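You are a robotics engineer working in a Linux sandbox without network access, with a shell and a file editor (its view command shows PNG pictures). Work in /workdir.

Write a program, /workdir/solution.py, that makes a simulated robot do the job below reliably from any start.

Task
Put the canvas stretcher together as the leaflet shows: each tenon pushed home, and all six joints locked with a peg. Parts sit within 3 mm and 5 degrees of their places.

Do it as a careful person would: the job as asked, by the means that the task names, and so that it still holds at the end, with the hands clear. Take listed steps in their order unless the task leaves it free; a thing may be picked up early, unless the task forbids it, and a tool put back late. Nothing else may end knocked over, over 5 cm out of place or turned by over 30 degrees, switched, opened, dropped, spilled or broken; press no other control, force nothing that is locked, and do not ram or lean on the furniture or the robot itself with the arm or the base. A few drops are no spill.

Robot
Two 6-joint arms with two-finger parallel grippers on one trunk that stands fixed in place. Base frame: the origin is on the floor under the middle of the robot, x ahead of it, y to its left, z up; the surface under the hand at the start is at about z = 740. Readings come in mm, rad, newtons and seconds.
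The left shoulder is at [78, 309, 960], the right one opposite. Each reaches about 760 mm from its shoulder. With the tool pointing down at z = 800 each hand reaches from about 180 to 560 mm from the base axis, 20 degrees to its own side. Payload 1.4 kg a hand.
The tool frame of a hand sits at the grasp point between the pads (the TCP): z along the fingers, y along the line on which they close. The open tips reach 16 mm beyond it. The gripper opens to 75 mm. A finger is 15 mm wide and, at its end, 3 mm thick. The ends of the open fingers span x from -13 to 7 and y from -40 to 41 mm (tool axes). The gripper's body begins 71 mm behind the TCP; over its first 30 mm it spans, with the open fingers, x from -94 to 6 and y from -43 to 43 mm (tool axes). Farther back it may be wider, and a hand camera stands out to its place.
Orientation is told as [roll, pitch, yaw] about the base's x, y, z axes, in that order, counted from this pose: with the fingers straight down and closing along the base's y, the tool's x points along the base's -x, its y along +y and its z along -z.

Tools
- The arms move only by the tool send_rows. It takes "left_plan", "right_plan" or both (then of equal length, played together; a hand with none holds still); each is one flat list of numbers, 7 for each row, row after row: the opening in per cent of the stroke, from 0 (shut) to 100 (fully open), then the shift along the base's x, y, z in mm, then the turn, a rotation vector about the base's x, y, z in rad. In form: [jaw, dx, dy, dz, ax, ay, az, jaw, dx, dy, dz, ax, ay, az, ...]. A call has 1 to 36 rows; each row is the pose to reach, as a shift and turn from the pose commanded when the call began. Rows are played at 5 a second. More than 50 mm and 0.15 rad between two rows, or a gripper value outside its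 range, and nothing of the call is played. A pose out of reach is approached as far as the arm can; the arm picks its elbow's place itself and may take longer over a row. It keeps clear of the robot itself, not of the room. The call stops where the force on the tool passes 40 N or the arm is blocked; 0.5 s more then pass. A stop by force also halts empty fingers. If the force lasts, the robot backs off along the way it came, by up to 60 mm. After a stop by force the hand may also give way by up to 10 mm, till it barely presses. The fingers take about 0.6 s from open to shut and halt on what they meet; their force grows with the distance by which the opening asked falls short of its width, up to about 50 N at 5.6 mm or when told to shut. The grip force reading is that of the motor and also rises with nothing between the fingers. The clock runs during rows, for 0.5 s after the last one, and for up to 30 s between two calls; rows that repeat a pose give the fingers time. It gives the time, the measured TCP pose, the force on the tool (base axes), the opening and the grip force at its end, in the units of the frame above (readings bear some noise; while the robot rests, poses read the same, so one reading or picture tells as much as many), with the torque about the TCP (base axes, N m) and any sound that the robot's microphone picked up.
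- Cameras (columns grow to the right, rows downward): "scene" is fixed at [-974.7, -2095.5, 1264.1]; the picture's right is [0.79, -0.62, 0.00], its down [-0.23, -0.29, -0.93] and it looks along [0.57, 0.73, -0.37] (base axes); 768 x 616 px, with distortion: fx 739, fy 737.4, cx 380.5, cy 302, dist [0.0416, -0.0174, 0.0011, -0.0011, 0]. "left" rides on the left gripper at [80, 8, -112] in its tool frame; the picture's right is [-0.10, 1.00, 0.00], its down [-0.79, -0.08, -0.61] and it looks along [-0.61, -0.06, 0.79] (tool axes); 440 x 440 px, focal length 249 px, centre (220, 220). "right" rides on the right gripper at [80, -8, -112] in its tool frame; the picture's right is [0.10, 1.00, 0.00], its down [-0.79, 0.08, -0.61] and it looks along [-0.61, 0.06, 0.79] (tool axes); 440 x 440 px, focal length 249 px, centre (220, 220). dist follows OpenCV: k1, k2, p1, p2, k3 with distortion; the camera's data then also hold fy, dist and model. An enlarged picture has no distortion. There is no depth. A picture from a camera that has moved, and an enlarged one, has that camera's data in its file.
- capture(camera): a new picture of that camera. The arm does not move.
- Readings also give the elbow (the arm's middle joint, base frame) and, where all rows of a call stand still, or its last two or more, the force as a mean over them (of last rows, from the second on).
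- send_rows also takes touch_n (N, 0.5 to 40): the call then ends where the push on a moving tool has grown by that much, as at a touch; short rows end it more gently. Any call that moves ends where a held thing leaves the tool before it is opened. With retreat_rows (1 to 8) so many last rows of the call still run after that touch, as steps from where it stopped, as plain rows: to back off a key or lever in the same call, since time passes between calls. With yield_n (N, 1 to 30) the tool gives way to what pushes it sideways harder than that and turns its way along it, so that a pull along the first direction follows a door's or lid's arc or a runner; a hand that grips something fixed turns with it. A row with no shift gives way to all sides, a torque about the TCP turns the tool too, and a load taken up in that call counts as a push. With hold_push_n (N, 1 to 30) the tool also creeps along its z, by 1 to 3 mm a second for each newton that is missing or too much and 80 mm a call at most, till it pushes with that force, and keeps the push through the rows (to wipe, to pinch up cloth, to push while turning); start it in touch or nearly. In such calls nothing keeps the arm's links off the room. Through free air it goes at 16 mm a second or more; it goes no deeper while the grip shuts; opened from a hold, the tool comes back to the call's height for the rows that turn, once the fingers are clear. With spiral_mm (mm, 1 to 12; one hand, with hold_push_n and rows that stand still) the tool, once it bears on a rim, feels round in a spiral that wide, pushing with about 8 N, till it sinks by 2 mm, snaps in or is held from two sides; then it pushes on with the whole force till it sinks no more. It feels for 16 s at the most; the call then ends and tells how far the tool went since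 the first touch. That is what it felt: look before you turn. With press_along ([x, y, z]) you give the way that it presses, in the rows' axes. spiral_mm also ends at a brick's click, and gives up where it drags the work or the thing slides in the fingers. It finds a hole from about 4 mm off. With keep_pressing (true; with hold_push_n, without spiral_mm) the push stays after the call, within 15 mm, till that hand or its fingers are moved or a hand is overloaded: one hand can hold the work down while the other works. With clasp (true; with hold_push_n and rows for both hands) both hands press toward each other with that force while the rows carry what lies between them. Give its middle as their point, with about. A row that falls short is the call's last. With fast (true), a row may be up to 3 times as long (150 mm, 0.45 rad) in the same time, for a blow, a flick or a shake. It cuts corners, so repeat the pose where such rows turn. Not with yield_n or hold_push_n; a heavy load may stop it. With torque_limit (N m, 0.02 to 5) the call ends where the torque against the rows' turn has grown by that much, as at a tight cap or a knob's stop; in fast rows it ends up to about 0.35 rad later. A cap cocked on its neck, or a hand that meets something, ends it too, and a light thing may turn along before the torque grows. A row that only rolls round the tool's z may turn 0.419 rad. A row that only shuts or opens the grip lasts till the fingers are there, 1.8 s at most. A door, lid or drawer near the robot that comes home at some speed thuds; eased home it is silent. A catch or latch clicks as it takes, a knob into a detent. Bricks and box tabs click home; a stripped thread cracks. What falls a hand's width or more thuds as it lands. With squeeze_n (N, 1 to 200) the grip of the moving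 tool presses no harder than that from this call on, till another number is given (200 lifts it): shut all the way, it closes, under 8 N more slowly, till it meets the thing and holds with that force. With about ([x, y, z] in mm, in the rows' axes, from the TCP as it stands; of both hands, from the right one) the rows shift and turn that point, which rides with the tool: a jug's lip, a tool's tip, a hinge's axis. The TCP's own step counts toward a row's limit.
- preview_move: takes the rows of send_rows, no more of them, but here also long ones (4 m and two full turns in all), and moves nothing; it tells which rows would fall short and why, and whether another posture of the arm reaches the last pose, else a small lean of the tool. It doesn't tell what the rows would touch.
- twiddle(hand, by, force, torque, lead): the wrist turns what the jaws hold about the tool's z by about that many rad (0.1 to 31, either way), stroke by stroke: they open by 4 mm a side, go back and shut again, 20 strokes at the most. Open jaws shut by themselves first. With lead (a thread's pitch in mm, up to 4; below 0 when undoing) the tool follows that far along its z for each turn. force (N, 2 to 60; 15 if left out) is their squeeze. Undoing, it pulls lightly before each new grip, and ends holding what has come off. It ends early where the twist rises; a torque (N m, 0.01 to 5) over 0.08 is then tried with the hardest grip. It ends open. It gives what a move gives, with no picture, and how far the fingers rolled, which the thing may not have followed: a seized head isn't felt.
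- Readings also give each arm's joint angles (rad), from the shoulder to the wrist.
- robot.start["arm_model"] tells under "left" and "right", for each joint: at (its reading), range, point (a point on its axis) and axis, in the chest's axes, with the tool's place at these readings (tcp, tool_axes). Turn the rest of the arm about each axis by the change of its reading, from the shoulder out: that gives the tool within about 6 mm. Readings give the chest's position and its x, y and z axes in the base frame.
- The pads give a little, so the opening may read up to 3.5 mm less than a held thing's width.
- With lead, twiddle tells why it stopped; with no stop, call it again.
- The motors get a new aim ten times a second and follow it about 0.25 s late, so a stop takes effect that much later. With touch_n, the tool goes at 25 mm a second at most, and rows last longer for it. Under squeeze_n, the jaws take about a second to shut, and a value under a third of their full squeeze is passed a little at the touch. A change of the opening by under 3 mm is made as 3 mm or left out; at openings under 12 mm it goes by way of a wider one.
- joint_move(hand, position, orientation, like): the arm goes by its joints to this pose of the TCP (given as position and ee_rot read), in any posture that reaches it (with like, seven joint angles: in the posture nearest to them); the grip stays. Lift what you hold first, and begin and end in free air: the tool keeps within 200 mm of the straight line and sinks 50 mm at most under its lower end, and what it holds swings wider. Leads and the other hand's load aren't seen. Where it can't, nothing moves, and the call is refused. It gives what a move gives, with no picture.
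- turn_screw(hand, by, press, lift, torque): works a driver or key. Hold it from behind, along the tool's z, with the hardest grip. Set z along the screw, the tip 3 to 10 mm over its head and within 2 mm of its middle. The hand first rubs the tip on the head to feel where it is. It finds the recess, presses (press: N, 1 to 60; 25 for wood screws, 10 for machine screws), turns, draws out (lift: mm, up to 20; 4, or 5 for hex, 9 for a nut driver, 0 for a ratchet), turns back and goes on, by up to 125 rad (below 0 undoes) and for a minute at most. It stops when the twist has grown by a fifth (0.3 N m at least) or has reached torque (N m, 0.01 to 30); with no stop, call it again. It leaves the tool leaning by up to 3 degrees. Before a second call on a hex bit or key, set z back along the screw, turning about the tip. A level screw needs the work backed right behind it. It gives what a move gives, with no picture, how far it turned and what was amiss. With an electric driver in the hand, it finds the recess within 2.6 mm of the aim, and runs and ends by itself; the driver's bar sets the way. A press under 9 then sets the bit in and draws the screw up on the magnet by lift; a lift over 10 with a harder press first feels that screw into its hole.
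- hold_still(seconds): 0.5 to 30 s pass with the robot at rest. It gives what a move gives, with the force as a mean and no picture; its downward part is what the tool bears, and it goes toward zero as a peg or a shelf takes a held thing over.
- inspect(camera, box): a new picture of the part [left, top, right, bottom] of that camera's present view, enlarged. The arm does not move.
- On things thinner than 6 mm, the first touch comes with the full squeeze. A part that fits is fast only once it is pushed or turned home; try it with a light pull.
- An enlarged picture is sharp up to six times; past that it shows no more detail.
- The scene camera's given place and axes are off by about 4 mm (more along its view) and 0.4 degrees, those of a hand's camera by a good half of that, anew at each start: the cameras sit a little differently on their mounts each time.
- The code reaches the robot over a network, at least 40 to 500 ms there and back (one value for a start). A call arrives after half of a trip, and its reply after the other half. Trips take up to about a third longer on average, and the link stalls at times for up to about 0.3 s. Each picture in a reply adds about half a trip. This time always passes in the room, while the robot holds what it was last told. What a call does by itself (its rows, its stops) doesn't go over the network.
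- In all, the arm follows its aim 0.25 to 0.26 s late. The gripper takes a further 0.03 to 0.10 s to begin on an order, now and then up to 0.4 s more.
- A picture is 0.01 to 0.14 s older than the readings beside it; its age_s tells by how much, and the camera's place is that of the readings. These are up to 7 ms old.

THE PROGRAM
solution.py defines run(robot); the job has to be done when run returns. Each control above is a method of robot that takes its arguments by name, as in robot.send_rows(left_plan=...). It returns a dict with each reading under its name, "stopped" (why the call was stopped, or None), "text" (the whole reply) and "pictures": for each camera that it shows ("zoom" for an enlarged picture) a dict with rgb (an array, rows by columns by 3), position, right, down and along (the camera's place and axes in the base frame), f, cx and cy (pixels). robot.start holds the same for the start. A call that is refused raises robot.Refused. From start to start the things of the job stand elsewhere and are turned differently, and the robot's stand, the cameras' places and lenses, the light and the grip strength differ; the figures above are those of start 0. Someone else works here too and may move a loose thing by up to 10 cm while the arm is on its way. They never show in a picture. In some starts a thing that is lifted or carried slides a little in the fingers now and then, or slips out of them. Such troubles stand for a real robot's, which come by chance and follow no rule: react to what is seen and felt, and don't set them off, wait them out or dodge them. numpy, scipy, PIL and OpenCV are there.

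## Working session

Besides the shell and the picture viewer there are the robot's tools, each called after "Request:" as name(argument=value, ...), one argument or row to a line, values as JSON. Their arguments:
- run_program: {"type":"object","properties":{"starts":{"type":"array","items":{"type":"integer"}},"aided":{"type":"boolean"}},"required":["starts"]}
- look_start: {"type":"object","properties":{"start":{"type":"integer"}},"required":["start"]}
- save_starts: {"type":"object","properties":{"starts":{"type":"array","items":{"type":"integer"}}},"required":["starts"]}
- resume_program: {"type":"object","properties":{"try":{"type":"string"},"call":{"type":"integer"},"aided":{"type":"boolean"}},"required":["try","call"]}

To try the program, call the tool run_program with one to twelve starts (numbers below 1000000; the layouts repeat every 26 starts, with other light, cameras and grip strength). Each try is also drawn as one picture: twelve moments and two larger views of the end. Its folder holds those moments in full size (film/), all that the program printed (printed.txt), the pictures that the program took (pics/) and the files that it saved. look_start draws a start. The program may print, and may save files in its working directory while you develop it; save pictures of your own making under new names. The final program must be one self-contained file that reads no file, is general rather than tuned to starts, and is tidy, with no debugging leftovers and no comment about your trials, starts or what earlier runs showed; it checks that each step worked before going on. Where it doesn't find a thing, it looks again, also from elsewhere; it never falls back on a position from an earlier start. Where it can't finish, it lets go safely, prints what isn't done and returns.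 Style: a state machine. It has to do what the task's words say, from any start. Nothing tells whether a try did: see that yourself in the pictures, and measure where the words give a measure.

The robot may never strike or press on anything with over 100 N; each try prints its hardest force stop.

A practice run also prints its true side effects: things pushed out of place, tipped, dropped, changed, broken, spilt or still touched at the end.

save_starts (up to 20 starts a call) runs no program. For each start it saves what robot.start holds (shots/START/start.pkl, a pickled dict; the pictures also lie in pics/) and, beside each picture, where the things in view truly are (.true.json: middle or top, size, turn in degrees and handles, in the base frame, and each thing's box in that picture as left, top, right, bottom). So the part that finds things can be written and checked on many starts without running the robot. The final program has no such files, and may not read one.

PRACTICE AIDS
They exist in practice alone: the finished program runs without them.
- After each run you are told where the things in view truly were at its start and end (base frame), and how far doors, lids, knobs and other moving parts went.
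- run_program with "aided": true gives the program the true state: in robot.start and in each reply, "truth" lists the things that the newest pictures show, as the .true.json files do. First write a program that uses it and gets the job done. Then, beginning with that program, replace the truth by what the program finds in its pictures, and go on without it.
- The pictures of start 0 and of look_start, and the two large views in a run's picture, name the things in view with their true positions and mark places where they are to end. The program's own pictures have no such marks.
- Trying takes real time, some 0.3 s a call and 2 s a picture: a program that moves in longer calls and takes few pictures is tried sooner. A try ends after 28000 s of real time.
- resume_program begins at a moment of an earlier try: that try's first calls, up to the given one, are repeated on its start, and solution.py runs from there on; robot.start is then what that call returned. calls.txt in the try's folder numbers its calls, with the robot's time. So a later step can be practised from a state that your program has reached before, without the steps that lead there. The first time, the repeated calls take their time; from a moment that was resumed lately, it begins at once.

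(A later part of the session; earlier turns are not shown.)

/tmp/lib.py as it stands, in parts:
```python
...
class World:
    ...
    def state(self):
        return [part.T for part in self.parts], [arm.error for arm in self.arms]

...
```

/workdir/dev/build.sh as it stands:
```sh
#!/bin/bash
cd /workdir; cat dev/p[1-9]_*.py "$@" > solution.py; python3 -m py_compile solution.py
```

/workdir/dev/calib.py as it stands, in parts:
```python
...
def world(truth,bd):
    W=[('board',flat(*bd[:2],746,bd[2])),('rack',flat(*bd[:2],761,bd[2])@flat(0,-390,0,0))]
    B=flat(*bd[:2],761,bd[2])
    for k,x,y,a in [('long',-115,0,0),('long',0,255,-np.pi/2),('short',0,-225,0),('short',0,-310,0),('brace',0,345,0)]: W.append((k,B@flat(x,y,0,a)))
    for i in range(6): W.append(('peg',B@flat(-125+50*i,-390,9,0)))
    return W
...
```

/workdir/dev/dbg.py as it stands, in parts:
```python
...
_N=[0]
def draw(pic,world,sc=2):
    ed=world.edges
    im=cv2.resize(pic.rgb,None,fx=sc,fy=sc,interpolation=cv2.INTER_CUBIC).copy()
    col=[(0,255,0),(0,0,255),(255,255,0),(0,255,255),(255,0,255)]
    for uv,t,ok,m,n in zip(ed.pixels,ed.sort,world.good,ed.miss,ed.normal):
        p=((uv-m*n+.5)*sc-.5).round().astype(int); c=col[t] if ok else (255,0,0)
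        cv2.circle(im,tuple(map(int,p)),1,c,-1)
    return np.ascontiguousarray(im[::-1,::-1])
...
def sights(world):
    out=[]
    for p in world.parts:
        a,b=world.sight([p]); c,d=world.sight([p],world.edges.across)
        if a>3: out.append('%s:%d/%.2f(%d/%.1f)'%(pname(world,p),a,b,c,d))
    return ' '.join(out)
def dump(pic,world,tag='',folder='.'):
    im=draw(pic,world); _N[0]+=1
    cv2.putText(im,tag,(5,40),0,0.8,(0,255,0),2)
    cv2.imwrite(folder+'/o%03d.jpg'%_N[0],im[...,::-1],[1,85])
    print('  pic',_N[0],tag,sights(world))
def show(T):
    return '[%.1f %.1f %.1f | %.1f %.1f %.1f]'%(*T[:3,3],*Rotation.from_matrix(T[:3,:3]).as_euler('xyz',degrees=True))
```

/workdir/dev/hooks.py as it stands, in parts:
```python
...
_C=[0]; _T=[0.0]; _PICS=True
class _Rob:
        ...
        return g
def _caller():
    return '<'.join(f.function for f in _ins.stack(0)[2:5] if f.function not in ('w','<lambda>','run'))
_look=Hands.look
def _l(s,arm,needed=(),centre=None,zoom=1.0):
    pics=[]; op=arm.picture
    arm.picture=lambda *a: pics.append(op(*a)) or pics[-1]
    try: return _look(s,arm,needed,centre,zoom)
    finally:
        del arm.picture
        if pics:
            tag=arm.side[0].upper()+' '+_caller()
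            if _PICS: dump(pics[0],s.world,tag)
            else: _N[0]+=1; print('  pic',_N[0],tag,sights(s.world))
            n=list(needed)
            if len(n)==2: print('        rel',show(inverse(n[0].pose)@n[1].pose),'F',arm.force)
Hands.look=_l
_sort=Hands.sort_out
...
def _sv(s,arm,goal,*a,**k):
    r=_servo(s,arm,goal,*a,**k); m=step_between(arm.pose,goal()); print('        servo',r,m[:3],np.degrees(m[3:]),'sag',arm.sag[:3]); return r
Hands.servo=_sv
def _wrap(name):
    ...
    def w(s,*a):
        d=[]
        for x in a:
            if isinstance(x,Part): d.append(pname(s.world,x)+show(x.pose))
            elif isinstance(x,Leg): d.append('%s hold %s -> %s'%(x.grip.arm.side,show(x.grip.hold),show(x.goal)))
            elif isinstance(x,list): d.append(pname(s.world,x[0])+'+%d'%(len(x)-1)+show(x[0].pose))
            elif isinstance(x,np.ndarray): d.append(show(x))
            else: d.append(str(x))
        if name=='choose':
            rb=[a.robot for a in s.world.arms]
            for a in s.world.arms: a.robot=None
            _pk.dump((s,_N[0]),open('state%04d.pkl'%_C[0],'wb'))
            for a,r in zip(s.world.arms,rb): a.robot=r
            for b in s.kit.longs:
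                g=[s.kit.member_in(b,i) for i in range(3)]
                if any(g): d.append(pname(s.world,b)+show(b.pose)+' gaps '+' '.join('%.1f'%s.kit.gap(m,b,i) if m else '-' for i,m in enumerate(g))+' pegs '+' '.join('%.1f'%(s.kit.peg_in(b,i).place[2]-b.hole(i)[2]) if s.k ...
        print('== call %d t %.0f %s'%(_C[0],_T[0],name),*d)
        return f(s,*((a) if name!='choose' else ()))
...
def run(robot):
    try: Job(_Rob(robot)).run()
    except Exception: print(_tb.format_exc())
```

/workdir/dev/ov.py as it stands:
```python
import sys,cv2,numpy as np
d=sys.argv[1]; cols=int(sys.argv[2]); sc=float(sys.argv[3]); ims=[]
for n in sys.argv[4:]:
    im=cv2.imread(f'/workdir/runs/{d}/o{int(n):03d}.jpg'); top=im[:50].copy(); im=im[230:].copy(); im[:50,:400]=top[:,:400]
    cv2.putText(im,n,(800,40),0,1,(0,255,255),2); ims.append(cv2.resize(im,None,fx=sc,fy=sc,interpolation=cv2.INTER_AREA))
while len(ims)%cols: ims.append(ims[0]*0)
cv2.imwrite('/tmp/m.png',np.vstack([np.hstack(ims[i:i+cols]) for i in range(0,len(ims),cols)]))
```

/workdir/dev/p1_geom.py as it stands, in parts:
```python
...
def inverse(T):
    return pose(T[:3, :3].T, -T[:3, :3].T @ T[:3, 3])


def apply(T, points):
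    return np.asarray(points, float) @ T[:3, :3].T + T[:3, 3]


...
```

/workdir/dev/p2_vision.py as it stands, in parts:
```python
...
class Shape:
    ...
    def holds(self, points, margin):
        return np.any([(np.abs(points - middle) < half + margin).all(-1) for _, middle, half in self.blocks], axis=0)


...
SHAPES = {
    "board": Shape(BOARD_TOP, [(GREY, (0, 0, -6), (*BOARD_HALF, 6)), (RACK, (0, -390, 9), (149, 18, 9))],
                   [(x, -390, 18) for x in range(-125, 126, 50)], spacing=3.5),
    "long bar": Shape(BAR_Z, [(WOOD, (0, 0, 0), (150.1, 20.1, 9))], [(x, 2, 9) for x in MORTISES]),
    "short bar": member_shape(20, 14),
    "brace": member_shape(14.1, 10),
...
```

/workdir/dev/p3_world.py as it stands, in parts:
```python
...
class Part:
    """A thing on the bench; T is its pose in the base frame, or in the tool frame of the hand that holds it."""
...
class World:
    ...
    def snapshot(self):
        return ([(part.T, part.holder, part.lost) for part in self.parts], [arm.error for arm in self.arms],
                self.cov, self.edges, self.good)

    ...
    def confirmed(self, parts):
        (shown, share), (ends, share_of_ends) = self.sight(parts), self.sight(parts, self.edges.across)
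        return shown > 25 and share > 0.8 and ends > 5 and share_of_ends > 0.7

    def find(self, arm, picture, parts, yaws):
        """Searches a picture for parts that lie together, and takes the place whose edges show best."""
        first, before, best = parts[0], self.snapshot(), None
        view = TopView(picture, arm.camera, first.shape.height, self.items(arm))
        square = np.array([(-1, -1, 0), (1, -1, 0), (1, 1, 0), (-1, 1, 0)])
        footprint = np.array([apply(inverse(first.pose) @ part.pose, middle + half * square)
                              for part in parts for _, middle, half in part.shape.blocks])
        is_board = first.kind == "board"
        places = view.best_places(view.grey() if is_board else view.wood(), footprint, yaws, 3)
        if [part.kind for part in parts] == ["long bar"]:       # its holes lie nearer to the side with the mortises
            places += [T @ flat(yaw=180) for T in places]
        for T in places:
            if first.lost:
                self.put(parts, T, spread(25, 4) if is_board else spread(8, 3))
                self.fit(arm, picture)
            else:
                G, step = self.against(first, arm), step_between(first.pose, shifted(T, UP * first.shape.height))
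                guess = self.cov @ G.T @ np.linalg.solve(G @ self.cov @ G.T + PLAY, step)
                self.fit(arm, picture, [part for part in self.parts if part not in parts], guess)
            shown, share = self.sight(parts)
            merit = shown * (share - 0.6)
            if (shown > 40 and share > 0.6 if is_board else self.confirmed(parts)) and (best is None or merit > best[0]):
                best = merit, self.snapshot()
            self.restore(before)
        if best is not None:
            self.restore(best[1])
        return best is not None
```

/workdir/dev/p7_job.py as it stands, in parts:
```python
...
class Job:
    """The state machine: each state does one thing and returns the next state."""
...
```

Request:
run_program(
  starts=[2],
)

```text
start 2: the program ran to its end; ended at 51 s after 14 calls; force stops 0; side effects: none; picture: runs/017_start2/film.png
truly, at the start (base frame, mm): long stretcher bar middle [449.0, 45.0, 761.0], turned -91.0 degrees; long stretcher bar middle [568.0, 298.0, 761.0], turned 179.0 degrees; short stretcher bar middle [561.0, -182.0, 761.0], turned -91.0 degrees; short stretcher bar middle [559.0, -267.0, 761.0], turned -91.0 degrees; narrow cross brace middle [569.0, 388.0, 761.0], turned -91.0 degrees; locking peg middle [433.0, -345.0, 768.0], turned -91.0 degrees; locking peg middle [483.0, -345.0, 768.0], turned -91.0 degrees; locking peg middle [533.0, -346.0, 768.0], turned -91.0 degrees; locking peg middle [583.0, -347.0, 768.0], turned -91.0 degrees; locking peg middle [633.0, -348.0, 768.0], turned -91.0 degrees; locking peg middle [683.0, -348.0, 768.0], turned -91.0 degrees
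truly, at the end (base frame, mm): long stretcher bar middle [449.0, 45.0, 761.0], turned -91.0 degrees; long stretcher bar middle [568.0, 298.0, 761.0], turned 179.0 degrees; short stretcher bar middle [561.0, -182.0, 761.0], turned -91.0 degrees; short stretcher bar middle [559.0, -267.0, 761.0], turned -91.0 degrees; narrow cross brace middle [569.0, 388.0, 761.0], turned -91.0 degrees; locking peg middle [433.0, -345.0, 768.0], turned -91.0 degrees; locking peg middle [483.0, -345.0, 768.0], turned -91.0 degrees; locking peg middle [533.0, -346.0, 768.0], turned -91.0 degrees; locking peg middle [583.0, -347.0, 768.0], turned -91.0 degrees; locking peg middle [633.0, -348.0, 768.0], turned -91.0 degrees; locking peg middle [683.0, -348.0, 768.0], turned -91.0 degrees; stretcher work board middle [564.0, 43.0, 755.0], turned -91.0 degrees; stretcher leaflet middle [870.0, 60.0, 873.0], turned -90.0 degrees
== call 0 t 0 survey
  pic 1 R survey 
  pic 2 R survey bd0:170/1.00(111/1.0) s3:56/0.98(18/1.0) s4:83/1.00(26/1.0) p6:15/1.00(3/1.0) p7:14/1.00(3/1.0) p8:12/1.00(3/1.0) p9:10/1.00(2/1.0) p10:9/1.00(2/1.0)
  pic 3 R survey bd0:106/1.00(94/1.0) L1:172/0.96(45/1.0) s4:79/1.00(27/1.0)
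  pic 4 L survey bd0:119/0.96(94/0.9) L1:3/1.00(1/1.0) L2:51/0.99(14/1.0)
  pic 5 L survey bd0:104/0.99(104/1.0) L1:81/0.96(21/1.0) L2:63/1.00(11/1.0) s3:19/1.00(8/1.0) s4:34/1.00(1/1.0) br5:24/1.00(9/1.0)
  pic 6 L survey bd0:118/1.00(103/1.0) L1:67/0.99(4/1.0) L2:82/1.00(19/1.0) s3:32/0.99(11/1.0) s4:47/0.99(20/1.0) p7:8/1.00(3/1.0) p8:7/1.00(2/1.0)
Traceback (most recent call last):
  File "solution.py", line 1412, in run
    try: Job(_Rob(robot)).run()
         ~~~~~~~~~~~~~~~~~~~~^^
  File "solution.py", line 1197, in run
    state = state()
  File "solution.py", line 1397, in w
    _pk.dump((s,_N[0]),open('state%04d.pkl'%_C[0],'wb'))
    ~~~~~~~~^^^^^^^^^^^^^^^^^^^^^^^^^^^^^^^^^^^^^^^^^^^^
_pickle.PicklingError: Can't pickle <class '<run_path>.Job'>: import of module '<run_path>' failed
```

```bash
cd /workdir; python3 - <<'EOF'
s=open('dev/hooks.py').read()
s=s.replace("""            rb=[a.robot for a in s.world.arms]
            for a in s.world.arms: a.robot=None
            _pk.dump((s,_N[0]),open('state%04d.pkl'%_C[0],'wb'))
            for a,r in zip(s.world.arms,rb): a.robot=r
""","""            with open('state%04d.pkl'%_C[0],'wb') as _f: _P(_f).dump((s,_N[0],_C[0],s.world.arms[0].robot.start['pictures']['left']['f'],s.world.arms[0].robot.start['pictures']['right']['f']))
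""")
s=s.replace("def _caller():","""class _P(_pk.Pickler):
    def persistent_id(s,o):
        if isinstance(o,_Rob): return 'robot'
        if isinstance(o,Shape): return 'shape:'+[k for k in SHAPES if SHAPES[k] is o][0]
        if isinstance(o,type) and globals().get(o.__name__) is o and o.__module__==Part.__module__: return 'class:'+o.__name__
def _load(data,robot):
    import io
    class U(_pk.Unpickler):
        def persistent_load(s,i): return robot if i=='robot' else SHAPES[i[6:]] if i.startswith('shape:') else globals()[i[6:]]
    return U(io.BytesIO(data)).load()
_STATE=None
def _caller():""")
s=s.replace("""    try: Job(_Rob(robot)).run()
""","""    try:
        rb=_Rob(robot)
        if _STATE is None: return Job(rb).run()
        import base64,zlib
        job,_N[0],_C[0],fl,fr=_load(zlib.decompress(base64.b64decode(_STATE)),rb)
        rb.start=dict(pictures={'left':dict(f=fl,rgb=np.zeros((440,440,3))),'right':dict(f=fr,rgb=np.zeros((440,440,3)))})
        fresh=Job.survey; first=[1]
        def sv(s): return s.choose if first and first.pop() else fresh(s)
        Job.survey=sv
        if '_tweak' in globals(): _tweak(job)
        job.run()
""")
open('dev/hooks.py','w').write(s)
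EOF
cat > dev/resume.sh <<'EOF'
#!/bin/bash
# usage: resume.sh RUN CALL [extra files]
cd /workdir; r=$1; c=$2; shift 2
python3 -c "
import base64,zlib
print('_STATE=%r'%base64.b64encode(zlib.compress(open('runs/$r/state%04d.pkl'%$c,'rb').read())))" > /tmp/state.py
dev/build.sh dev/dbg.py dev/hooks.py /tmp/state.py "$@"
EOF
chmod +x dev/resume.sh; dev/build.sh dev/dbg.py dev/hooks.py
```

```text
(no output)
```

Request:
run_program(
  starts=[2],
)

```text
start 2: the program ran to its end; ended at 339 s after 136 calls; force stops 0; side effects: bar near is still touched; bar left is still touched; picture: runs/018_start2/film.png
truly, at the start (base frame, mm): long stretcher bar middle [449.0, 45.0, 761.0], turned -91.0 degrees; long stretcher bar middle [568.0, 298.0, 761.0], turned 179.0 degrees; short stretcher bar middle [561.0, -182.0, 761.0], turned -91.0 degrees; short stretcher bar middle [559.0, -267.0, 761.0], turned -91.0 degrees; narrow cross brace middle [569.0, 388.0, 761.0], turned -91.0 degrees; locking peg middle [433.0, -345.0, 768.0], turned -91.0 degrees; locking peg middle [483.0, -345.0, 768.0], turned -91.0 degrees; locking peg middle [533.0, -346.0, 768.0], turned -91.0 degrees; locking peg middle [583.0, -347.0, 768.0], turned -91.0 degrees; locking peg middle [633.0, -348.0, 768.0], turned -91.0 degrees; locking peg middle [683.0, -348.0, 768.0], turned -91.0 degrees
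truly, at the end (base frame, mm): long stretcher bar middle [437.0, -1.0, 761.0], turned -91.0 degrees; long stretcher bar middle [568.0, 298.0, 761.0], turned 179.0 degrees; short stretcher bar middle [548.0, 127.0, 762.0], turned 89.0 degrees; short stretcher bar middle [559.0, -267.0, 761.0], turned -91.0 degrees; narrow cross brace middle [569.0, 388.0, 761.0], turned -91.0 degrees; locking peg middle [433.0, -345.0, 768.0], turned -91.0 degrees; locking peg middle [483.0, -345.0, 768.0], turned -91.0 degrees; locking peg middle [533.0, -346.0, 768.0], turned -91.0 degrees; locking peg middle [583.0, -347.0, 768.0], turned -91.0 degrees; locking peg middle [633.0, -348.0, 768.0], turned -91.0 degrees; locking peg middle [683.0, -348.0, 768.0], turned -91.0 degrees; stretcher work board middle [564.0, 43.0, 755.0], turned -91.0 degrees; stretcher leaflet middle [870.0, 60.0, 873.0], turned -90.0 degrees; easel foot middle [445.0, 170.0, 374.0], turned -90.0 degrees; easel work board middle [440.0, 170.0, 363.0], turned -90.0 degrees; easel upright middle [555.0, 430.0, 480.0], turned -90.0 degrees
e bd0:16/1.00(15/1.0) L1:13/1.00(4/1.0) L2:29/1.00(3/1.0) s3:34/0.85(3/0.5) s4:114/0.98(35/0.9)
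        servo True [ 0.17 -0.34  0.52] [-0.06 -0.27 -0.02] sag [0. 0. 0.]
  pic 46 L take<_tk<carry bd0:20/1.00(20/1.0) L1:16/1.00(4/1.0) L2:29/1.00(3/1.0) s3:23/0.98(1/0.7) s4:92/0.99(34/1.0)
     gap 39.0 in hand [0.5 2.2 10.6 | -179.9 28.1 -0.2]
  pic 47 L check_hold<carry<fit bd0:40/0.98(27/1.0) L1:19/1.00(4/1.0) L2:41/1.00(3/1.0) s3:18/0.97(4/1.0) s4:84/1.00(29/1.0) p7:5/0.83(2/1.0) p8:5/0.86(2/1.0)
  pic 48 L check_hold<carry<fit bd0:62/0.83(62/0.8) s4:79/0.98(26/1.0)
  pic 49 L servo<_sv<join bd0:51/0.77(51/0.8) s4:83/0.98(26/0.9)
        rel [-130.1 143.2 15.9 | 0.1 -0.5 -90.3] F [0.6 0.6 0.1]
        servo True [ 0.7  -0.13  0.14] [ 0.08 -0.49  0.28] sag [ 1.72 -1.05  2.3 ]
   SORTED OUT, lost: []
  pic 50 R join<fit bd0:45/0.96(39/1.0) L2:82/0.95(17/1.0) s4:37/0.75(13/0.9) br5:13/0.81(0/0.0)
  pic 51 R servo<_sv<join bd0:36/1.00(36/1.0) L2:86/0.90(17/1.0) s4:57/0.85(19/0.9) br5:14/0.85(0/0.0)
        servo True [-1.43  0.11 -1.03] [0.07 0.32 0.08] sag [0. 0. 0.]
  pic 52 R servo<_sv<join bd0:41/0.69(41/0.7) L2:94/0.89(18/1.0) s4:54/0.86(20/0.9) br5:15/0.84(0/0.0)
        servo True [1.66 0.14 2.16] [ 0.2  -0.18 -0.19] sag [0. 0. 0.]
  pic 53 L servo<_sv<join bd0:51/0.78(51/0.8) s4:89/0.95(29/0.9)
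        rel [-128.9 136.2 0.2 | 0.0 -0.1 -88.8] F [-0.6  0.4 -0.8]
  pic 54 L servo<_sv<join bd0:50/0.80(50/0.8) s4:89/0.96(29/0.9)
        rel [-131.2 136.2 0.9 | -0.0 -0.3 -90.1] F [ 0.5  0.4 -0.3]
  pic 55 L servo<_sv<join bd0:50/0.77(50/0.8) s4:89/0.95(29/0.9)
        rel [-129.7 135.1 0.9 | -0.1 -0.0 -89.9] F [-1.9  0.4 -1. ]
  pic 56 L servo<_sv<join bd0:50/0.78(50/0.8) s4:89/0.95(29/0.9)
        rel [-129.7 136.8 0.7 | 0.1 0.0 -89.8] F [ 0.4  0.1 -0.6]
        servo True [-0.76  0.33 -0.19] [ 0.14  0.01 -0.24] sag [ 1.58 -0.41  0.92]
  pic 57 R watch<join<fit bd0:35/0.77(35/0.8) L2:82/1.00(16/1.0) s4:54/0.93(11/1.0)
        rel [-130.4 122.6 0.3 | -0.1 -0.1 -89.9] F [-1.3 -0.5  0.4]
  pic 58 L watch<join<fit bd0:55/0.77(55/0.8) s4:95/0.95(35/0.9)
        rel [-130.3 122.5 0.3 | -0.0 -0.1 -89.9] F [-3.3  2.5  1. ]
  pic 59 R watch<join<fit bd0:39/0.72(39/0.7) L2:88/1.00(16/1.0) s4:59/0.89(11/0.9)
        rel [-130.6 106.9 0.9 | -0.1 0.3 -90.0] F [-0.7 -0.4 -0.3]
   SORTED OUT, lost: ['L1', 'L2', 's4']
  pic 60 L watch<join<fit bd0:54/0.73(54/0.7)
        rel [-130.6 107.0 0.8 | -0.1 0.3 -90.0] F [ 2.  -0.6 -1.9]
Setback: the long bar is not where it was
```

```bash
cd /workdir; head -100 runs/018_start2/printed.txt | cut -c1-190; python3 dev/ov.py 018_start2 3 0.72 48 52 56 58 59 60
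```

```text
== call 0 t 0 survey
  pic 1 R survey 
  pic 2 R survey bd0:172/0.99(112/1.0) s3:56/1.00(18/1.0) s4:83/1.00(26/1.0) p6:15/1.00(3/1.0) p7:14/1.00(3/1.0) p8:12/1.00(3/1.0) p9:10/1.00(2/1.0) p10:9/1.00(2/1.0)
  pic 3 R survey bd0:106/1.00(95/1.0) L1:173/0.97(45/1.0) s4:78/0.99(27/1.0)
  pic 4 L survey bd0:116/0.96(90/0.9) L1:55/0.99(14/1.0)
  pic 5 L survey bd0:103/0.99(103/1.0) L1:86/0.98(21/1.0) L2:57/1.00(10/1.0) s3:20/1.00(8/1.0) s4:35/1.00(1/1.0) br5:23/1.00(9/1.0)
  pic 6 L survey bd0:118/1.00(102/1.0) L1:65/0.99(6/1.0) L2:83/0.99(18/1.0) s3:31/1.00(10/1.0) s4:48/0.98(20/1.0) p7:8/1.00(3/1.0) p8:7/1.00(2/1.0)
== call 14 t 50 choose
== call 14 t 50 lay L1[439.5 50.6 761.0 | 0.0 0.0 -90.3] [428.2 -0.2 761.0 | 0.0 -0.0 -90.3]
== call 14 t 50 move L2+0[439.5 50.7 761.0 | 0.0 -0.0 -90.3] left hold [0.0 0.0 10.5 | 180.0 28.0 180.0] -> [514.2 10.7 761.0 | 0.0 -0.0 -90.3]
     take L2 left [0.0 0.0 10.5 | 180.0 28.0 180.0]
  pic 7 L take<_tk<carry bd0:89/0.99(72/1.0) L1:41/1.00(6/1.0) L2:66/1.00(14/1.0) s3:24/0.88(10/1.0) s4:46/0.97(16/1.0) p6:5/1.00(2/1.0) p7:5/1.00(2/1.0)
  pic 8 L servo<_sv<take bd0:74/0.98(63/1.0) L1:55/0.98(9/1.0) L2:60/1.00(12/1.0) s3:15/0.73(5/0.4) s4:35/0.97(15/1.0) p6:4/1.00(2/1.0) p7:5/0.99(2/1.0)
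        servo True [ 0.27 -0.92  1.5 ] [-0.23 -0.15 -0.  ] sag [0. 0. 0.]
  pic 9 L servo<_sv<take bd0:56/1.00(55/1.0) L1:55/0.98(9/1.0) L2:60/1.00(13/1.0) s3:12/0.88(2/0.7) s4:30/0.82(15/0.7)
        servo True [-0.69  0.31 -0.11] [0.09 0.26 0.19] sag [0. 0. 0.]
   SORTED OUT, lost: []
  pic 10 L take<_tk<carry bd0:59/0.91(55/0.9) L1:79/0.99(10/1.0) L2:14/0.98(11/1.0) s3:12/0.87(5/0.9) s4:35/0.89(14/0.8) p11:3/1.00(1/1.0)
     gap 39.5 in hand [0.5 -0.8 13.5 | -179.9 27.0 179.3]
  pic 11 L check_hold<carry<move bd0:32/0.91(20/0.9) L2:53/0.98(22/1.0) s3:15/0.70(7/0.5) s4:35/0.98(9/1.0) p6:5/0.83(2/1.0) p11:5/0.95(2/0.9)
   SORTED OUT, lost: ['L1']
  pic 12 L check_hold<carry<move bd0:74/0.98(65/1.0) L2:84/0.98(15/1.0) s3:7/0.98(4/1.0) s4:22/0.96(8/1.0) p7:4/0.91(2/1.0) p8:3/0.70(1/0.9)
  pic 13 L servo<_sv<set_down bd0:62/0.99(52/1.0) L2:91/1.00(22/1.0) s3:24/0.85(4/0.2) s4:21/0.96(9/1.0) p7:3/1.00(2/1.0) p8:4/1.00(2/1.0)
        servo True [-0.35 -0.21  0.03] [ 0.17 -0.01  0.27] sag [ 2.29 -2.32  3.98]
  pic 14 L set_down<move bd0:79/0.99(59/1.0) L2:110/1.00(22/1.0) s3:32/0.89(5/1.0) s4:50/0.98(13/1.0) p6:5/0.75(2/1.0) p7:5/0.91(2/1.0) p8:5/0.91(2/1.0)
== call 33 t 90 choose
== call 33 t 90 survey
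  pic 15 R survey bd0:141/0.96(75/1.0) L2:45/1.00(12/1.0) s3:72/0.99(26/1.0) s4:44/0.99(15/1.0) p6:10/1.00(0/1.0) p7:10/1.00(1/1.0) p8:9/1.00(2/1.0) p9:8/1.00(2/1.0) p10:8/1.00(2/1.0) p11:7/
  pic 16 R survey bd0:153/1.00(93/1.0) L2:108/1.00(26/1.0) s3:63/0.98(19/0.9) s4:90/1.00(27/1.0) p6:16/1.00(3/1.0) p7:14/1.00(3/1.0) p8:12/1.00(3/1.0) p9:11/1.00(3/1.0) p10:10/1.00(2/1.0) p1
  pic 17 R survey bd0:115/1.00(103/1.0) L2:133/1.00(24/1.0) s4:53/1.00(20/1.0) br5:32/0.99(6/1.0)
  pic 18 L survey bd0:132/0.97(103/1.0) L2:50/1.00(11/1.0) br5:69/0.97(22/0.9)
  pic 19 L survey bd0:111/1.00(111/1.0) L1:57/1.00(12/1.0) L2:59/0.99(17/1.0) s3:16/1.00(8/1.0) s4:33/1.00(3/1.0) br5:40/1.00(10/1.0)
  pic 20 L survey bd0:119/1.00(103/1.0) L1:47/0.99(2/1.0) L2:95/1.00(21/1.0) s3:33/0.98(10/1.0) s4:46/0.98(20/1.0) p7:8/1.00(3/1.0) p8:7/1.00(2/1.0)
== call 47 t 130 choose
== call 47 t 130 lay L1[515.0 10.0 761.0 | -0.0 0.0 -90.5] [430.6 -0.5 761.0 | 0.0 -0.0 -90.9]
== call 47 t 130 move L1+0[515.0 10.0 761.0 | -0.0 0.0 -90.5] left hold [0.0 0.0 10.5 | 180.0 28.0 180.0] -> [430.6 -0.5 761.0 | 0.0 -0.0 -90.9]
     take L1 left [0.0 0.0 10.5 | 180.0 28.0 180.0]
  pic 21 L take<_tk<carry bd0:83/1.00(63/1.0) L1:62/1.00(15/1.0) L2:47/1.00(6/1.0) s3:33/0.93(5/1.0) s4:50/0.98(12/1.0) p6:5/1.00(2/1.0) p7:5/1.00(2/1.0) p8:5/1.00(2/1.0) p9:3/1.00(1/1.0)
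  pic 22 L servo<_sv<take bd0:64/1.00(49/1.0) L1:54/1.00(15/1.0) L2:61/1.00(6/1.0) s3:34/0.77(5/0.4) s4:40/1.00(7/1.0) p6:5/0.64(2/0.8) p7:5/0.84(2/0.9) p8:5/1.00(2/1.0) p9:3/1.00(1/1.0)
        servo True [-0.86 -1.54 -1.31] [-0.    0.01 -0.27] sag [0. 0. 0.]
  pic 23 L servo<_sv<take bd0:39/1.00(38/1.0) L1:45/1.00(15/1.0) L2:70/1.00(6/1.0) s3:31/0.88(3/0.5) s4:38/0.98(5/1.0)
        servo True [-0.13 -0.91  1.36] [ 0.12  0.18 -0.2 ] sag [0. 0. 0.]
  pic 24 L take<_tk<carry bd0:47/1.00(46/1.0) L1:24/1.00(12/1.0) L2:68/1.00(9/1.0) s3:22/0.80(1/0.3) s4:33/0.94(8/0.8)
     gap 39.5 in hand [0.1 -2.5 9.3 | 179.7 28.0 -179.8]
  pic 25 L check_hold<carry<move bd0:75/1.00(63/1.0) L1:88/0.97(19/1.0) s3:7/0.98(4/1.0) s4:21/1.00(8/1.0) p7:4/0.74(2/1.0) p8:5/1.00(2/1.0)
   SORTED OUT, lost: ['L2']
  pic 26 L check_hold<carry<move bd0:30/0.93(14/1.0) L1:50/0.96(19/0.9) s3:27/0.99(8/1.0) s4:54/0.99(11/1.0) p6:4/0.76(2/0.9) p10:4/0.80(1/1.0) p11:6/0.93(2/1.0)
  pic 27 L servo<_sv<set_down bd0:30/0.87(17/1.0) L1:52/1.00(22/1.0) s3:27/0.79(11/0.5) s4:47/1.00(10/1.0) p6:3/1.00(1/1.0) p10:3/1.00(1/1.0) p11:7/0.79(2/1.0)
        servo True [ 1.81 -0.81  1.89] [-0.38 -0.08  0.11] sag [ 4.08 -0.74  5.33]
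  pic 28 L set_down<move bd0:84/0.99(65/1.0) L1:109/0.99(21/1.0) s3:33/0.94(15/1.0) s4:60/0.99(19/1.0) p6:5/1.00(2/1.0) p7:5/0.86(2/1.0) p11:6/0.97(2/1.0)
== call 66 t 170 choose
== call 66 t 170 survey
  pic 29 R survey bd0:142/0.95(75/1.0) L1:38/1.00(17/1.0) s3:74/0.96(26/0.9) s4:44/1.00(15/1.0) p6:11/1.00(0/1.0) p7:10/1.00(1/1.0) p8:9/1.00(2/1.0) p9:8/1.00(2/1.0) p10:8/1.00(2/1.0) p11:7/
  pic 30 R survey bd0:150/1.00(93/1.0) L1:110/0.99(26/1.0) s3:63/0.97(19/0.9) s4:90/1.00(27/1.0) p6:16/1.00(3/1.0) p7:14/1.00(3/1.0) p8:12/1.00(3/1.0) p9:11/1.00(3/1.0) p10:10/1.00(2/1.0) p1
  pic 31 R survey bd0:114/1.00(103/1.0) L1:159/1.00(30/1.0) s4:52/0.99(19/1.0) br5:33/1.00(7/1.0)
  pic 32 L survey bd0:125/0.96(97/1.0) L2:39/0.97(16/1.0) br5:66/0.96(23/0.9)
  pic 33 L survey bd0:111/1.00(111/1.0) L1:31/1.00(4/1.0) L2:79/0.99(20/1.0) s3:17/1.00(7/1.0) s4:34/1.00(3/1.0) br5:37/1.00(10/1.0)
  pic 34 L survey bd0:119/1.00(104/1.0) L1:77/1.00(20/1.0) L2:92/0.98(18/1.0) s3:32/0.99(11/1.0) s4:45/0.99(20/1.0) p7:8/1.00(3/1.0) p8:7/1.00(2/1.0)
== call 80 t 213 choose
== call 80 t 213 fit L1[431.6 -0.8 761.0 | 0.0 -0.0 -91.1] 0
== call 80 t 213 move s4+0[553.7 -181.2 761.0 | -0.0 0.0 -1.1] right hold [0.0 0.0 10.5 | 180.0 28.0 180.0] -> [517.3 4.2 761.0 | -0.0 0.0 89.0]
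     take s4 right [0.0 0.0 10.5 | 180.0 28.0 180.0]
  pic 35 R take<_tk<carry bd0:76/1.00(61/1.0) s3:98/1.00(15/1.0) s4:91/1.00(13/1.0) p10:14/1.00(4/1.0) p11:11/1.00(4/1.0)
  pic 36 R servo<_sv<take bd0:61/0.99(52/1.0) s3:82/0.98(6/1.0) s4:118/1.00(35/1.0) p10:12/1.00(3/1.0) p11:12/1.00(4/1.0)
        servo True [ 1.64 -0.36 -1.19] [ 0.04  0.13 -0.07] sag [0. 0. 0.]
  pic 37 R servo<_sv<take bd0:49/0.99(40/1.0) s3:63/0.97(2/1.0) s4:108/0.95(29/0.9) p10:5/1.00(3/1.0) p11:12/1.00(5/1.0)
        servo True [-0.35 -0.75  0.19] [-0.27  0.03 -0.15] sag [0. 0. 0.]
  pic 38 R take<_tk<carry bd0:49/0.99(41/1.0) s3:71/0.97(5/0.9) s4:86/0.98(29/0.9) p10:5/1.00(3/1.0) p11:12/1.00(5/1.0)
     gap 39.0 in hand [0.3 -1.4 10.8 | 180.0 28.0 179.7]
  pic 39 R check_hold<carry<move bd0:59/0.99(47/1.0) s3:98/1.00(15/1.0) s4:75/0.99(26/1.0) p10:15/1.00(5/1.0) p11:12/1.00(4/1.0)
  pic 40 R check_hold<carry<move bd0:30/0.86(28/0.8) L1:40/1.00(4/1.0) L2:26/1.00(6/1.0) s4:100/0.91(37/0.8) br5:13/0.86(0/0.7)
  pic 41 R servo<_sv<set_down bd0:22/0.92(22/0.9) L1:38/1.00(5/1.0) L2:17/1.00(4/1.0) s4:99/0.98(36/1.0) br5:6/0.71(0/0.0)
        servo True [-0.61  1.07 -1.02] [ 0.31 -0.06 -0.17] sag [1.05 1.52 1.95]
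  pic 42 R set_down<move bd0:29/0.98(24/1.0) L1:39/1.00(5/1.0) L2:20/1.00(4/1.0) s4:96/1.00(14/1.0) br5:18/0.87(1/0.9)
== call 100 t 261 choose
== call 100 t 261 fit L1[431.5 -0.5 761.0 | 0.0 -0.0 -91.0] 0
     take s4 left [0.0 0.0 10.5 | 180.0 28.0 -0.0]
  pic 43 L take<_tk<carry bd0:42/1.00(25/1.0) L1:20/1.00(4/1.0) L2:37/1.00(3/1.0) s3:34/0.90(5/1.0) s4:92/1.00(13/1.0) p6:5/1.00(2/1.0) p7:5/1.00(2/1.0) p8:5/1.00(2/1.0)
  pic 44 L servo<_sv<take bd0:36/1.00(19/1.0) L1:13/1.00(4/1.0) L2:40/1.00(4/1.0) s3:35/0.78(5/0.5) s4:118/1.00(35/1.0) p6:5/0.78(2/0.9) p7:5/0.82(2/0.9) p8:5/1.00(2/1.0)
        servo True [ 1.29 -0.28  1.47] [-0.22 -0.44  0.3 ] sag [0. 0. 0.]
  pic 45 L servo<_sv<take bd0:16/1.00(15/1.0) L1:13/1.00(4/1.0) L2:29/1.00(3/1.0) s3:34/0.85(3/0.5) s4:114/0.98(35/0.9)
        servo True [ 0.17 -0.34  0.52] [-0.06 -0.27 -0.02] sag [0. 0. 0.]
  pic 46 L take<_tk<carry bd0:20/1.00(20/1.0) L1:16/1.00(4/1.0) L2:29/1.00(3/1.0) s3:23/0.98(1/0.7) s4:92/0.99(34/1.0)
     gap 39.0 in hand [0.5 2.2 10.6 | -179.9 28.1 -0.2]
  pic 47 L check_hold<carry<fit bd0:40/0.98(27/1.0) L1:19/1.00(4/1.0) L2:41/1.00(3/1.0) s3:18/0.97(4/1.0) s4:84/1.00(29/1.0) p7:5/0.83(2/1.0) p8:5/0.86(2/1.0)
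  pic 48 L check_hold<carry<fit bd0:62/0.83(62/0.8) s4:79/0.98(26/1.0)
  pic 49 L servo<_sv<join bd0:51/0.77(51/0.8) s4:83/0.98(26/0.9)
        rel [-130.1 143.2 15.9 | 0.1 -0.5 -90.3] F [0.6 0.6 0.1]
        servo True [ 0.7  -0.13  0.14] [ 0.08 -0.49  0.28] sag [ 1.72 -1.05  2.3 ]
   SORTED OUT, lost: []
  pic 50 R join<fit bd0:45/0.96(39/1.0) L2:82/0.95(17/1.0) s4:37/0.75(13/0.9) br5:13/0.81(0/0.0)
  pic 51 R servo<_sv<join bd0:36/1.00(36/1.0) L2:86/0.90(17/1.0) s4:57/0.85(19/0.9) br5:14/0.85(0/0.0)
        servo True [-1.43  0.11 -1.03] [0.07 0.32 0.08] sag [0. 0. 0.]
  pic 52 R servo<_sv<join bd0:41/0.69(41/0.7) L2:94/0.89(18/1.0) s4:54/0.86(20/0.9) br5:15/0.84(0/0.0)
        servo True [1.66 0.14 2.16] [ 0.2  -0.18 -0.19] sag [0. 0. 0.]
  pic 53 L servo<_sv<join bd0:51/0.78(51/0.8) s4:89/0.95(29/0.9)
        rel [-128.9 136.2 0.2 | 0.0 -0.1 -88.8] F [-0.6  0.4 -0.8]
  pic 54 L servo<_sv<join bd0:50/0.80(50/0.8) s4:89/0.96(29/0.9)
        rel [-131.2 136.2 0.9 | -0.0 -0.3 -90.1] F [ 0.5  0.4 -0.3]
  pic 55 L servo<_sv<join bd0:50/0.77(50/0.8) s4:89/0.95(29/0.9)
```

View /tmp/m.png

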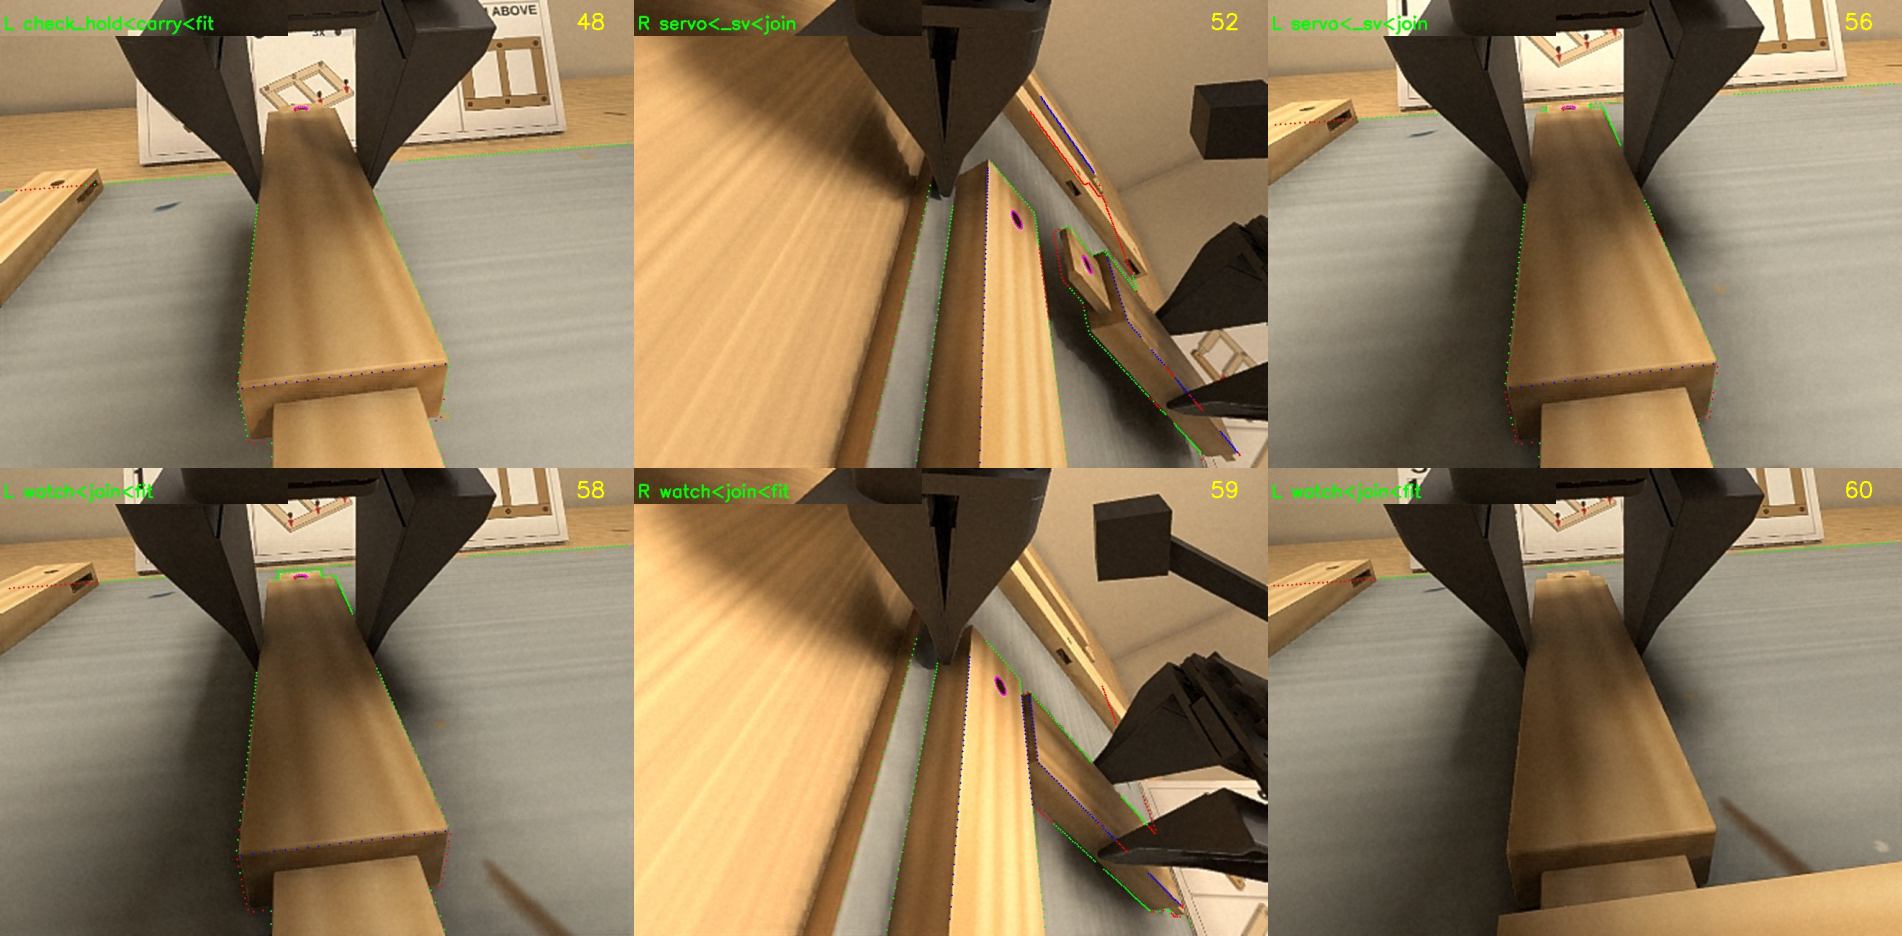

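```bash
cd /workdir; python3 - <<'EOF'
s=open('dev/p3_world.py').read()
s=s.replace('''            if (shown > 40 and share > 0.6 if is_board else self.confirmed(parts)) and (best is None or merit > best[0]):
                best = merit, self.snapshot()
''','''            sure = shown > 40 and share > 0.6 if is_board else self.confirmed(parts) and not self.overlaps(parts)
            if sure and (best is None or merit > best[0]):
                best = merit, self.snapshot()
''')
s=s.replace('''    def find(self, arm''','''    def overlaps(self, parts):
        """Whether the middle of one of the parts lies inside some other known part."""
        return any(other.shape.holds(apply(inverse(other.pose), part.place), 0)
                   for other in self.parts if other not in parts and not other.lost for part in parts)

    def find(self, arm''')
open('dev/p3_world.py','w').write(s)
s=open('dev/dbg.py').read()
s=s.replace("if a>3: out.append","if a>8 and (b<0.8 or (c>5 and d<0.6) or p in ALWAYS): out.append").replace("_N=[0]","_N=[0]; ALWAYS=[]")
open('dev/dbg.py','w').write(s)
s=open('dev/hooks.py').read()
s=s.replace("if f.function not in ('w','<lambda>','run'))","if f.function not in ('w','<lambda>','run','_sv','_tk','servo'))")
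s=s.replace("""            if _PICS: dump(pics[0],s.world,tag)
            else: _N[0]+=1; print('  pic',_N[0],tag,sights(s.world))
            n=list(needed)
            if len(n)==2: print('        rel',show(inverse(n[0].pose)@n[1].pose),'F',arm.force)
""","""            n=list(needed); ALWAYS[:]=n; _N[0]+=1
            if _PICS: cv2.imwrite('o%03d.jpg'%_N[0],cv2.putText(draw(pics[0],s.world),tag,(5,40),0,0.8,(0,255,0),2)[...,::-1],[1,85])
            print(' ',_N[0],tag,sights(s.world),*(['rel',show(inverse(n[0].pose)@n[1].pose),'F',arm.force] if len(n)==2 else []))
""")
s=s.replace("print('        servo',r,m[:3],np.degrees(m[3:]),'sag',arm.sag[:3]); return r","(r or print('        servo failed',m[:3],np.degrees(m[3:]),'sag',arm.sag[:3])); return r")
s=s.replace("_ins.stack(0)[2:5]","_ins.stack(0)[2:6]")
open('dev/hooks.py','w').write(s)
EOF
dev/build.sh dev/dbg.py dev/hooks.py
```

```text
(no output)
```

Request:
run_program(
  starts=[2,4],
)

```text
start 2: the program ran to its end; ended at 107 s after 36 calls; force stops 0; side effects: none; picture: runs/019_start2/film.png
truly, at the start (base frame, mm): long stretcher bar middle [449.0, 45.0, 761.0], turned -91.0 degrees; long stretcher bar middle [568.0, 298.0, 761.0], turned 179.0 degrees; short stretcher bar middle [561.0, -182.0, 761.0], turned -91.0 degrees; short stretcher bar middle [559.0, -267.0, 761.0], turned -91.0 degrees; narrow cross brace middle [569.0, 388.0, 761.0], turned -91.0 degrees; locking peg middle [433.0, -345.0, 768.0], turned -91.0 degrees; locking peg middle [483.0, -345.0, 768.0], turned -91.0 degrees; locking peg middle [533.0, -346.0, 768.0], turned -91.0 degrees; locking peg middle [583.0, -347.0, 768.0], turned -91.0 degrees; locking peg middle [633.0, -348.0,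 768.0], turned -91.0 degrees; locking peg middle [683.0, -348.0, 768.0], turned -91.0 degrees
truly, at the end (base frame, mm): long stretcher bar middle [437.0, -2.0, 761.0], turned -91.0 degrees; long stretcher bar middle [568.0, 298.0, 761.0], turned 179.0 degrees; short stretcher bar middle [504.0, -200.0, 761.0], turned -91.0 degrees; short stretcher bar middle [559.0, -267.0, 761.0], turned -91.0 degrees; narrow cross brace middle [569.0, 388.0, 761.0], turned -91.0 degrees; locking peg middle [433.0, -345.0, 768.0], turned -91.0 degrees; locking peg middle [483.0, -345.0, 768.0], turned -91.0 degrees; locking peg middle [533.0, -346.0, 768.0], turned -91.0 degrees; locking peg middle [583.0, -347.0, 768.0], turned -91.0 degrees; locking peg middle [633.0, -348.0, 768.0], turned -91.0 degrees; locking peg middle [683.0, -348.0, 768.0], turned -91.0 degrees; stretcher work board middle [564.0, 43.0, 755.0], turned -91.0 degrees; stretcher leaflet middle [870.0, 60.0, 873.0], turned -90.0 degrees; small cup painting middle [565.0, -130.0, 420.0], turned -90.0 degrees
== call 0 t 0 survey
  1 R survey 
  2 R survey 
  3 R survey 
  4 L survey 
  5 L survey 
  6 L survey 
== call 14 t 52 choose
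== call 14 t 52 lay L1[443.3 46.8 761.0 | 0.0 -0.0 -91.1] [431.2 -0.7 761.0 | 0.0 0.0 -91.1]
== call 14 t 52 move L1+0[443.3 46.8 761.0 | 0.0 -0.0 -91.1] left hold [0.0 0.0 10.5 | 180.0 22.0 180.0] -> [431.2 -0.7 761.0 | 0.0 0.0 -91.1]
     take L1 left [0.0 0.0 10.5 | 180.0 22.0 180.0]
  7 L take<carry<move L1:115/1.00(22/1.0)
  8 L take L1:121/1.00(23/1.0)
  9 L take L1:124/1.00(23/1.0)
  10 L take<carry<move L1:98/0.97(23/1.0)
     gap 39.5 in hand [-0.5 -2.1 11.4 | -179.6 21.8 -179.9]
  11 L check_hold<carry<move bd0:76/0.67(63/0.6) L1:98/0.81(23/1.0)
  12 L check_hold<carry<move L1:52/0.99(20/1.0)
  13 L set_down<move bd0:50/0.79(49/0.8) L1:98/0.91(23/1.0) s3:21/0.79(10/0.7)
  14 L set_down<move 
== call 33 t 90 choose
== call 33 t 90 fit L1[430.8 -1.4 761.0 | -0.0 0.0 -91.3] 0
== call 33 t 90 move s4+0[553.4 -180.2 761.0 | -0.0 0.0 178.9] right hold [0.0 0.0 10.5 | 180.0 28.0 -0.0] -> [517.9 4.9 761.0 | 0.0 0.0 -91.0]
     take s4 right [0.0 0.0 10.5 | 180.0 28.0 -0.0]
   SORTED OUT, lost: ['s4']
  15 R take<carry<move 
Setback: the short bar is not where it was

start 4: the program ran to its end; ended at 114 s after 39 calls; force stops 0; side effects: none; picture: runs/019_start4/film.png
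truly, at the start (base frame, mm): long stretcher bar middle [451.0, 84.0, 761.0], turned -92.0 degrees; long stretcher bar middle [575.0, 335.0, 761.0], turned 178.0 degrees; short stretcher bar middle [559.0, -145.0, 761.0], turned -92.0 degrees; short stretcher bar middle [556.0, -230.0, 761.0], turned -92.0 degrees; narrow cross brace middle [578.0, 425.0, 761.0], turned -92.0 degrees
truly, at the end (base frame, mm): long stretcher bar middle [471.0, 149.0, 761.0], turned -92.0 degrees; long stretcher bar middle [575.0, 335.0, 761.0], turned 178.0 degrees; short stretcher bar middle [524.0, -4.0, 761.0], turned -2.0 degrees; short stretcher bar middle [556.0, -230.0, 761.0], turned -92.0 degrees; narrow cross brace middle [578.0, 425.0, 761.0], turned -92.0 degrees; locking peg middle [428.0, -306.0, 768.0], turned -92.0 degrees; locking peg middle [478.0, -307.0, 768.0], turned -92.0 degrees; locking peg middle [528.0, -309.0, 768.0], turned -92.0 degrees; locking peg middle [578.0, -311.0, 768.0], turned -92.0 degrees; locking peg middle [628.0, -312.0, 768.0], turned -92.0 degrees; locking peg middle [678.0, -314.0, 768.0], turned -92.0 degrees; stretcher work board middle [566.0, 80.0, 755.0], turned -92.0 degrees; stretcher leaflet middle [870.0, 60.0, 873.0], turned -90.0 degrees
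== call 0 t 0 survey
  1 R survey 
  2 R survey 
  3 R survey 
  4 L survey 
  5 L survey 
  6 L survey 
== call 14 t 52 choose
== call 14 t 52 lay L1[453.5 84.4 761.0 | -0.0 0.0 -91.9] [439.5 -1.0 761.0 | 0.0 0.0 -91.9]
== call 14 t 52 move s4+0[560.7 -144.2 761.0 | -0.0 0.0 -2.0] right hold [-0.0 0.0 10.5 | 180.0 34.0 180.0] -> [525.7 1.8 761.0 | -0.0 -0.0 88.1]
     take s4 right [-0.0 0.0 10.5 | 180.0 34.0 180.0]
  7 R take<carry<move s4:87/1.00(13/1.0)
  8 R take s4:110/1.00(35/1.0)
  9 R take s4:105/0.94(36/0.9)
  10 R take<carry<move s3:68/0.94(6/0.5) s4:92/0.93(40/0.8)
     gap 39.2 in hand [-0.7 1.3 11.1 | -179.8 33.9 -179.6]
  11 R check_hold<carry<move s4:84/0.97(36/0.9)
   SORTED OUT, lost: []
  12 R check_hold<carry<move s4:92/0.97(40/0.9)
  13 R set_down<move s4:99/0.97(46/0.9)
  14 R set_down<move L2:43/0.88(5/0.1)
== call 34 t 96 choose
== call 34 t 96 lay L1[453.1 89.6 761.0 | -0.0 0.0 -92.3] [439.6 -1.0 761.0 | 0.0 0.0 -91.9]
== call 34 t 96 move L1+0[453.1 89.6 761.0 | -0.0 0.0 -92.3] left hold [0.0 0.0 10.5 | 180.0 22.0 180.0] -> [439.6 -1.0 761.0 | 0.0 0.0 -91.9]
     take L1 left [0.0 0.0 10.5 | 180.0 22.0 180.0]
  15 L take<carry<move L1:114/1.00(21/1.0)
   SORTED OUT, lost: ['L1']
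  16 L take 
Setback: the long bar is not where it was
```

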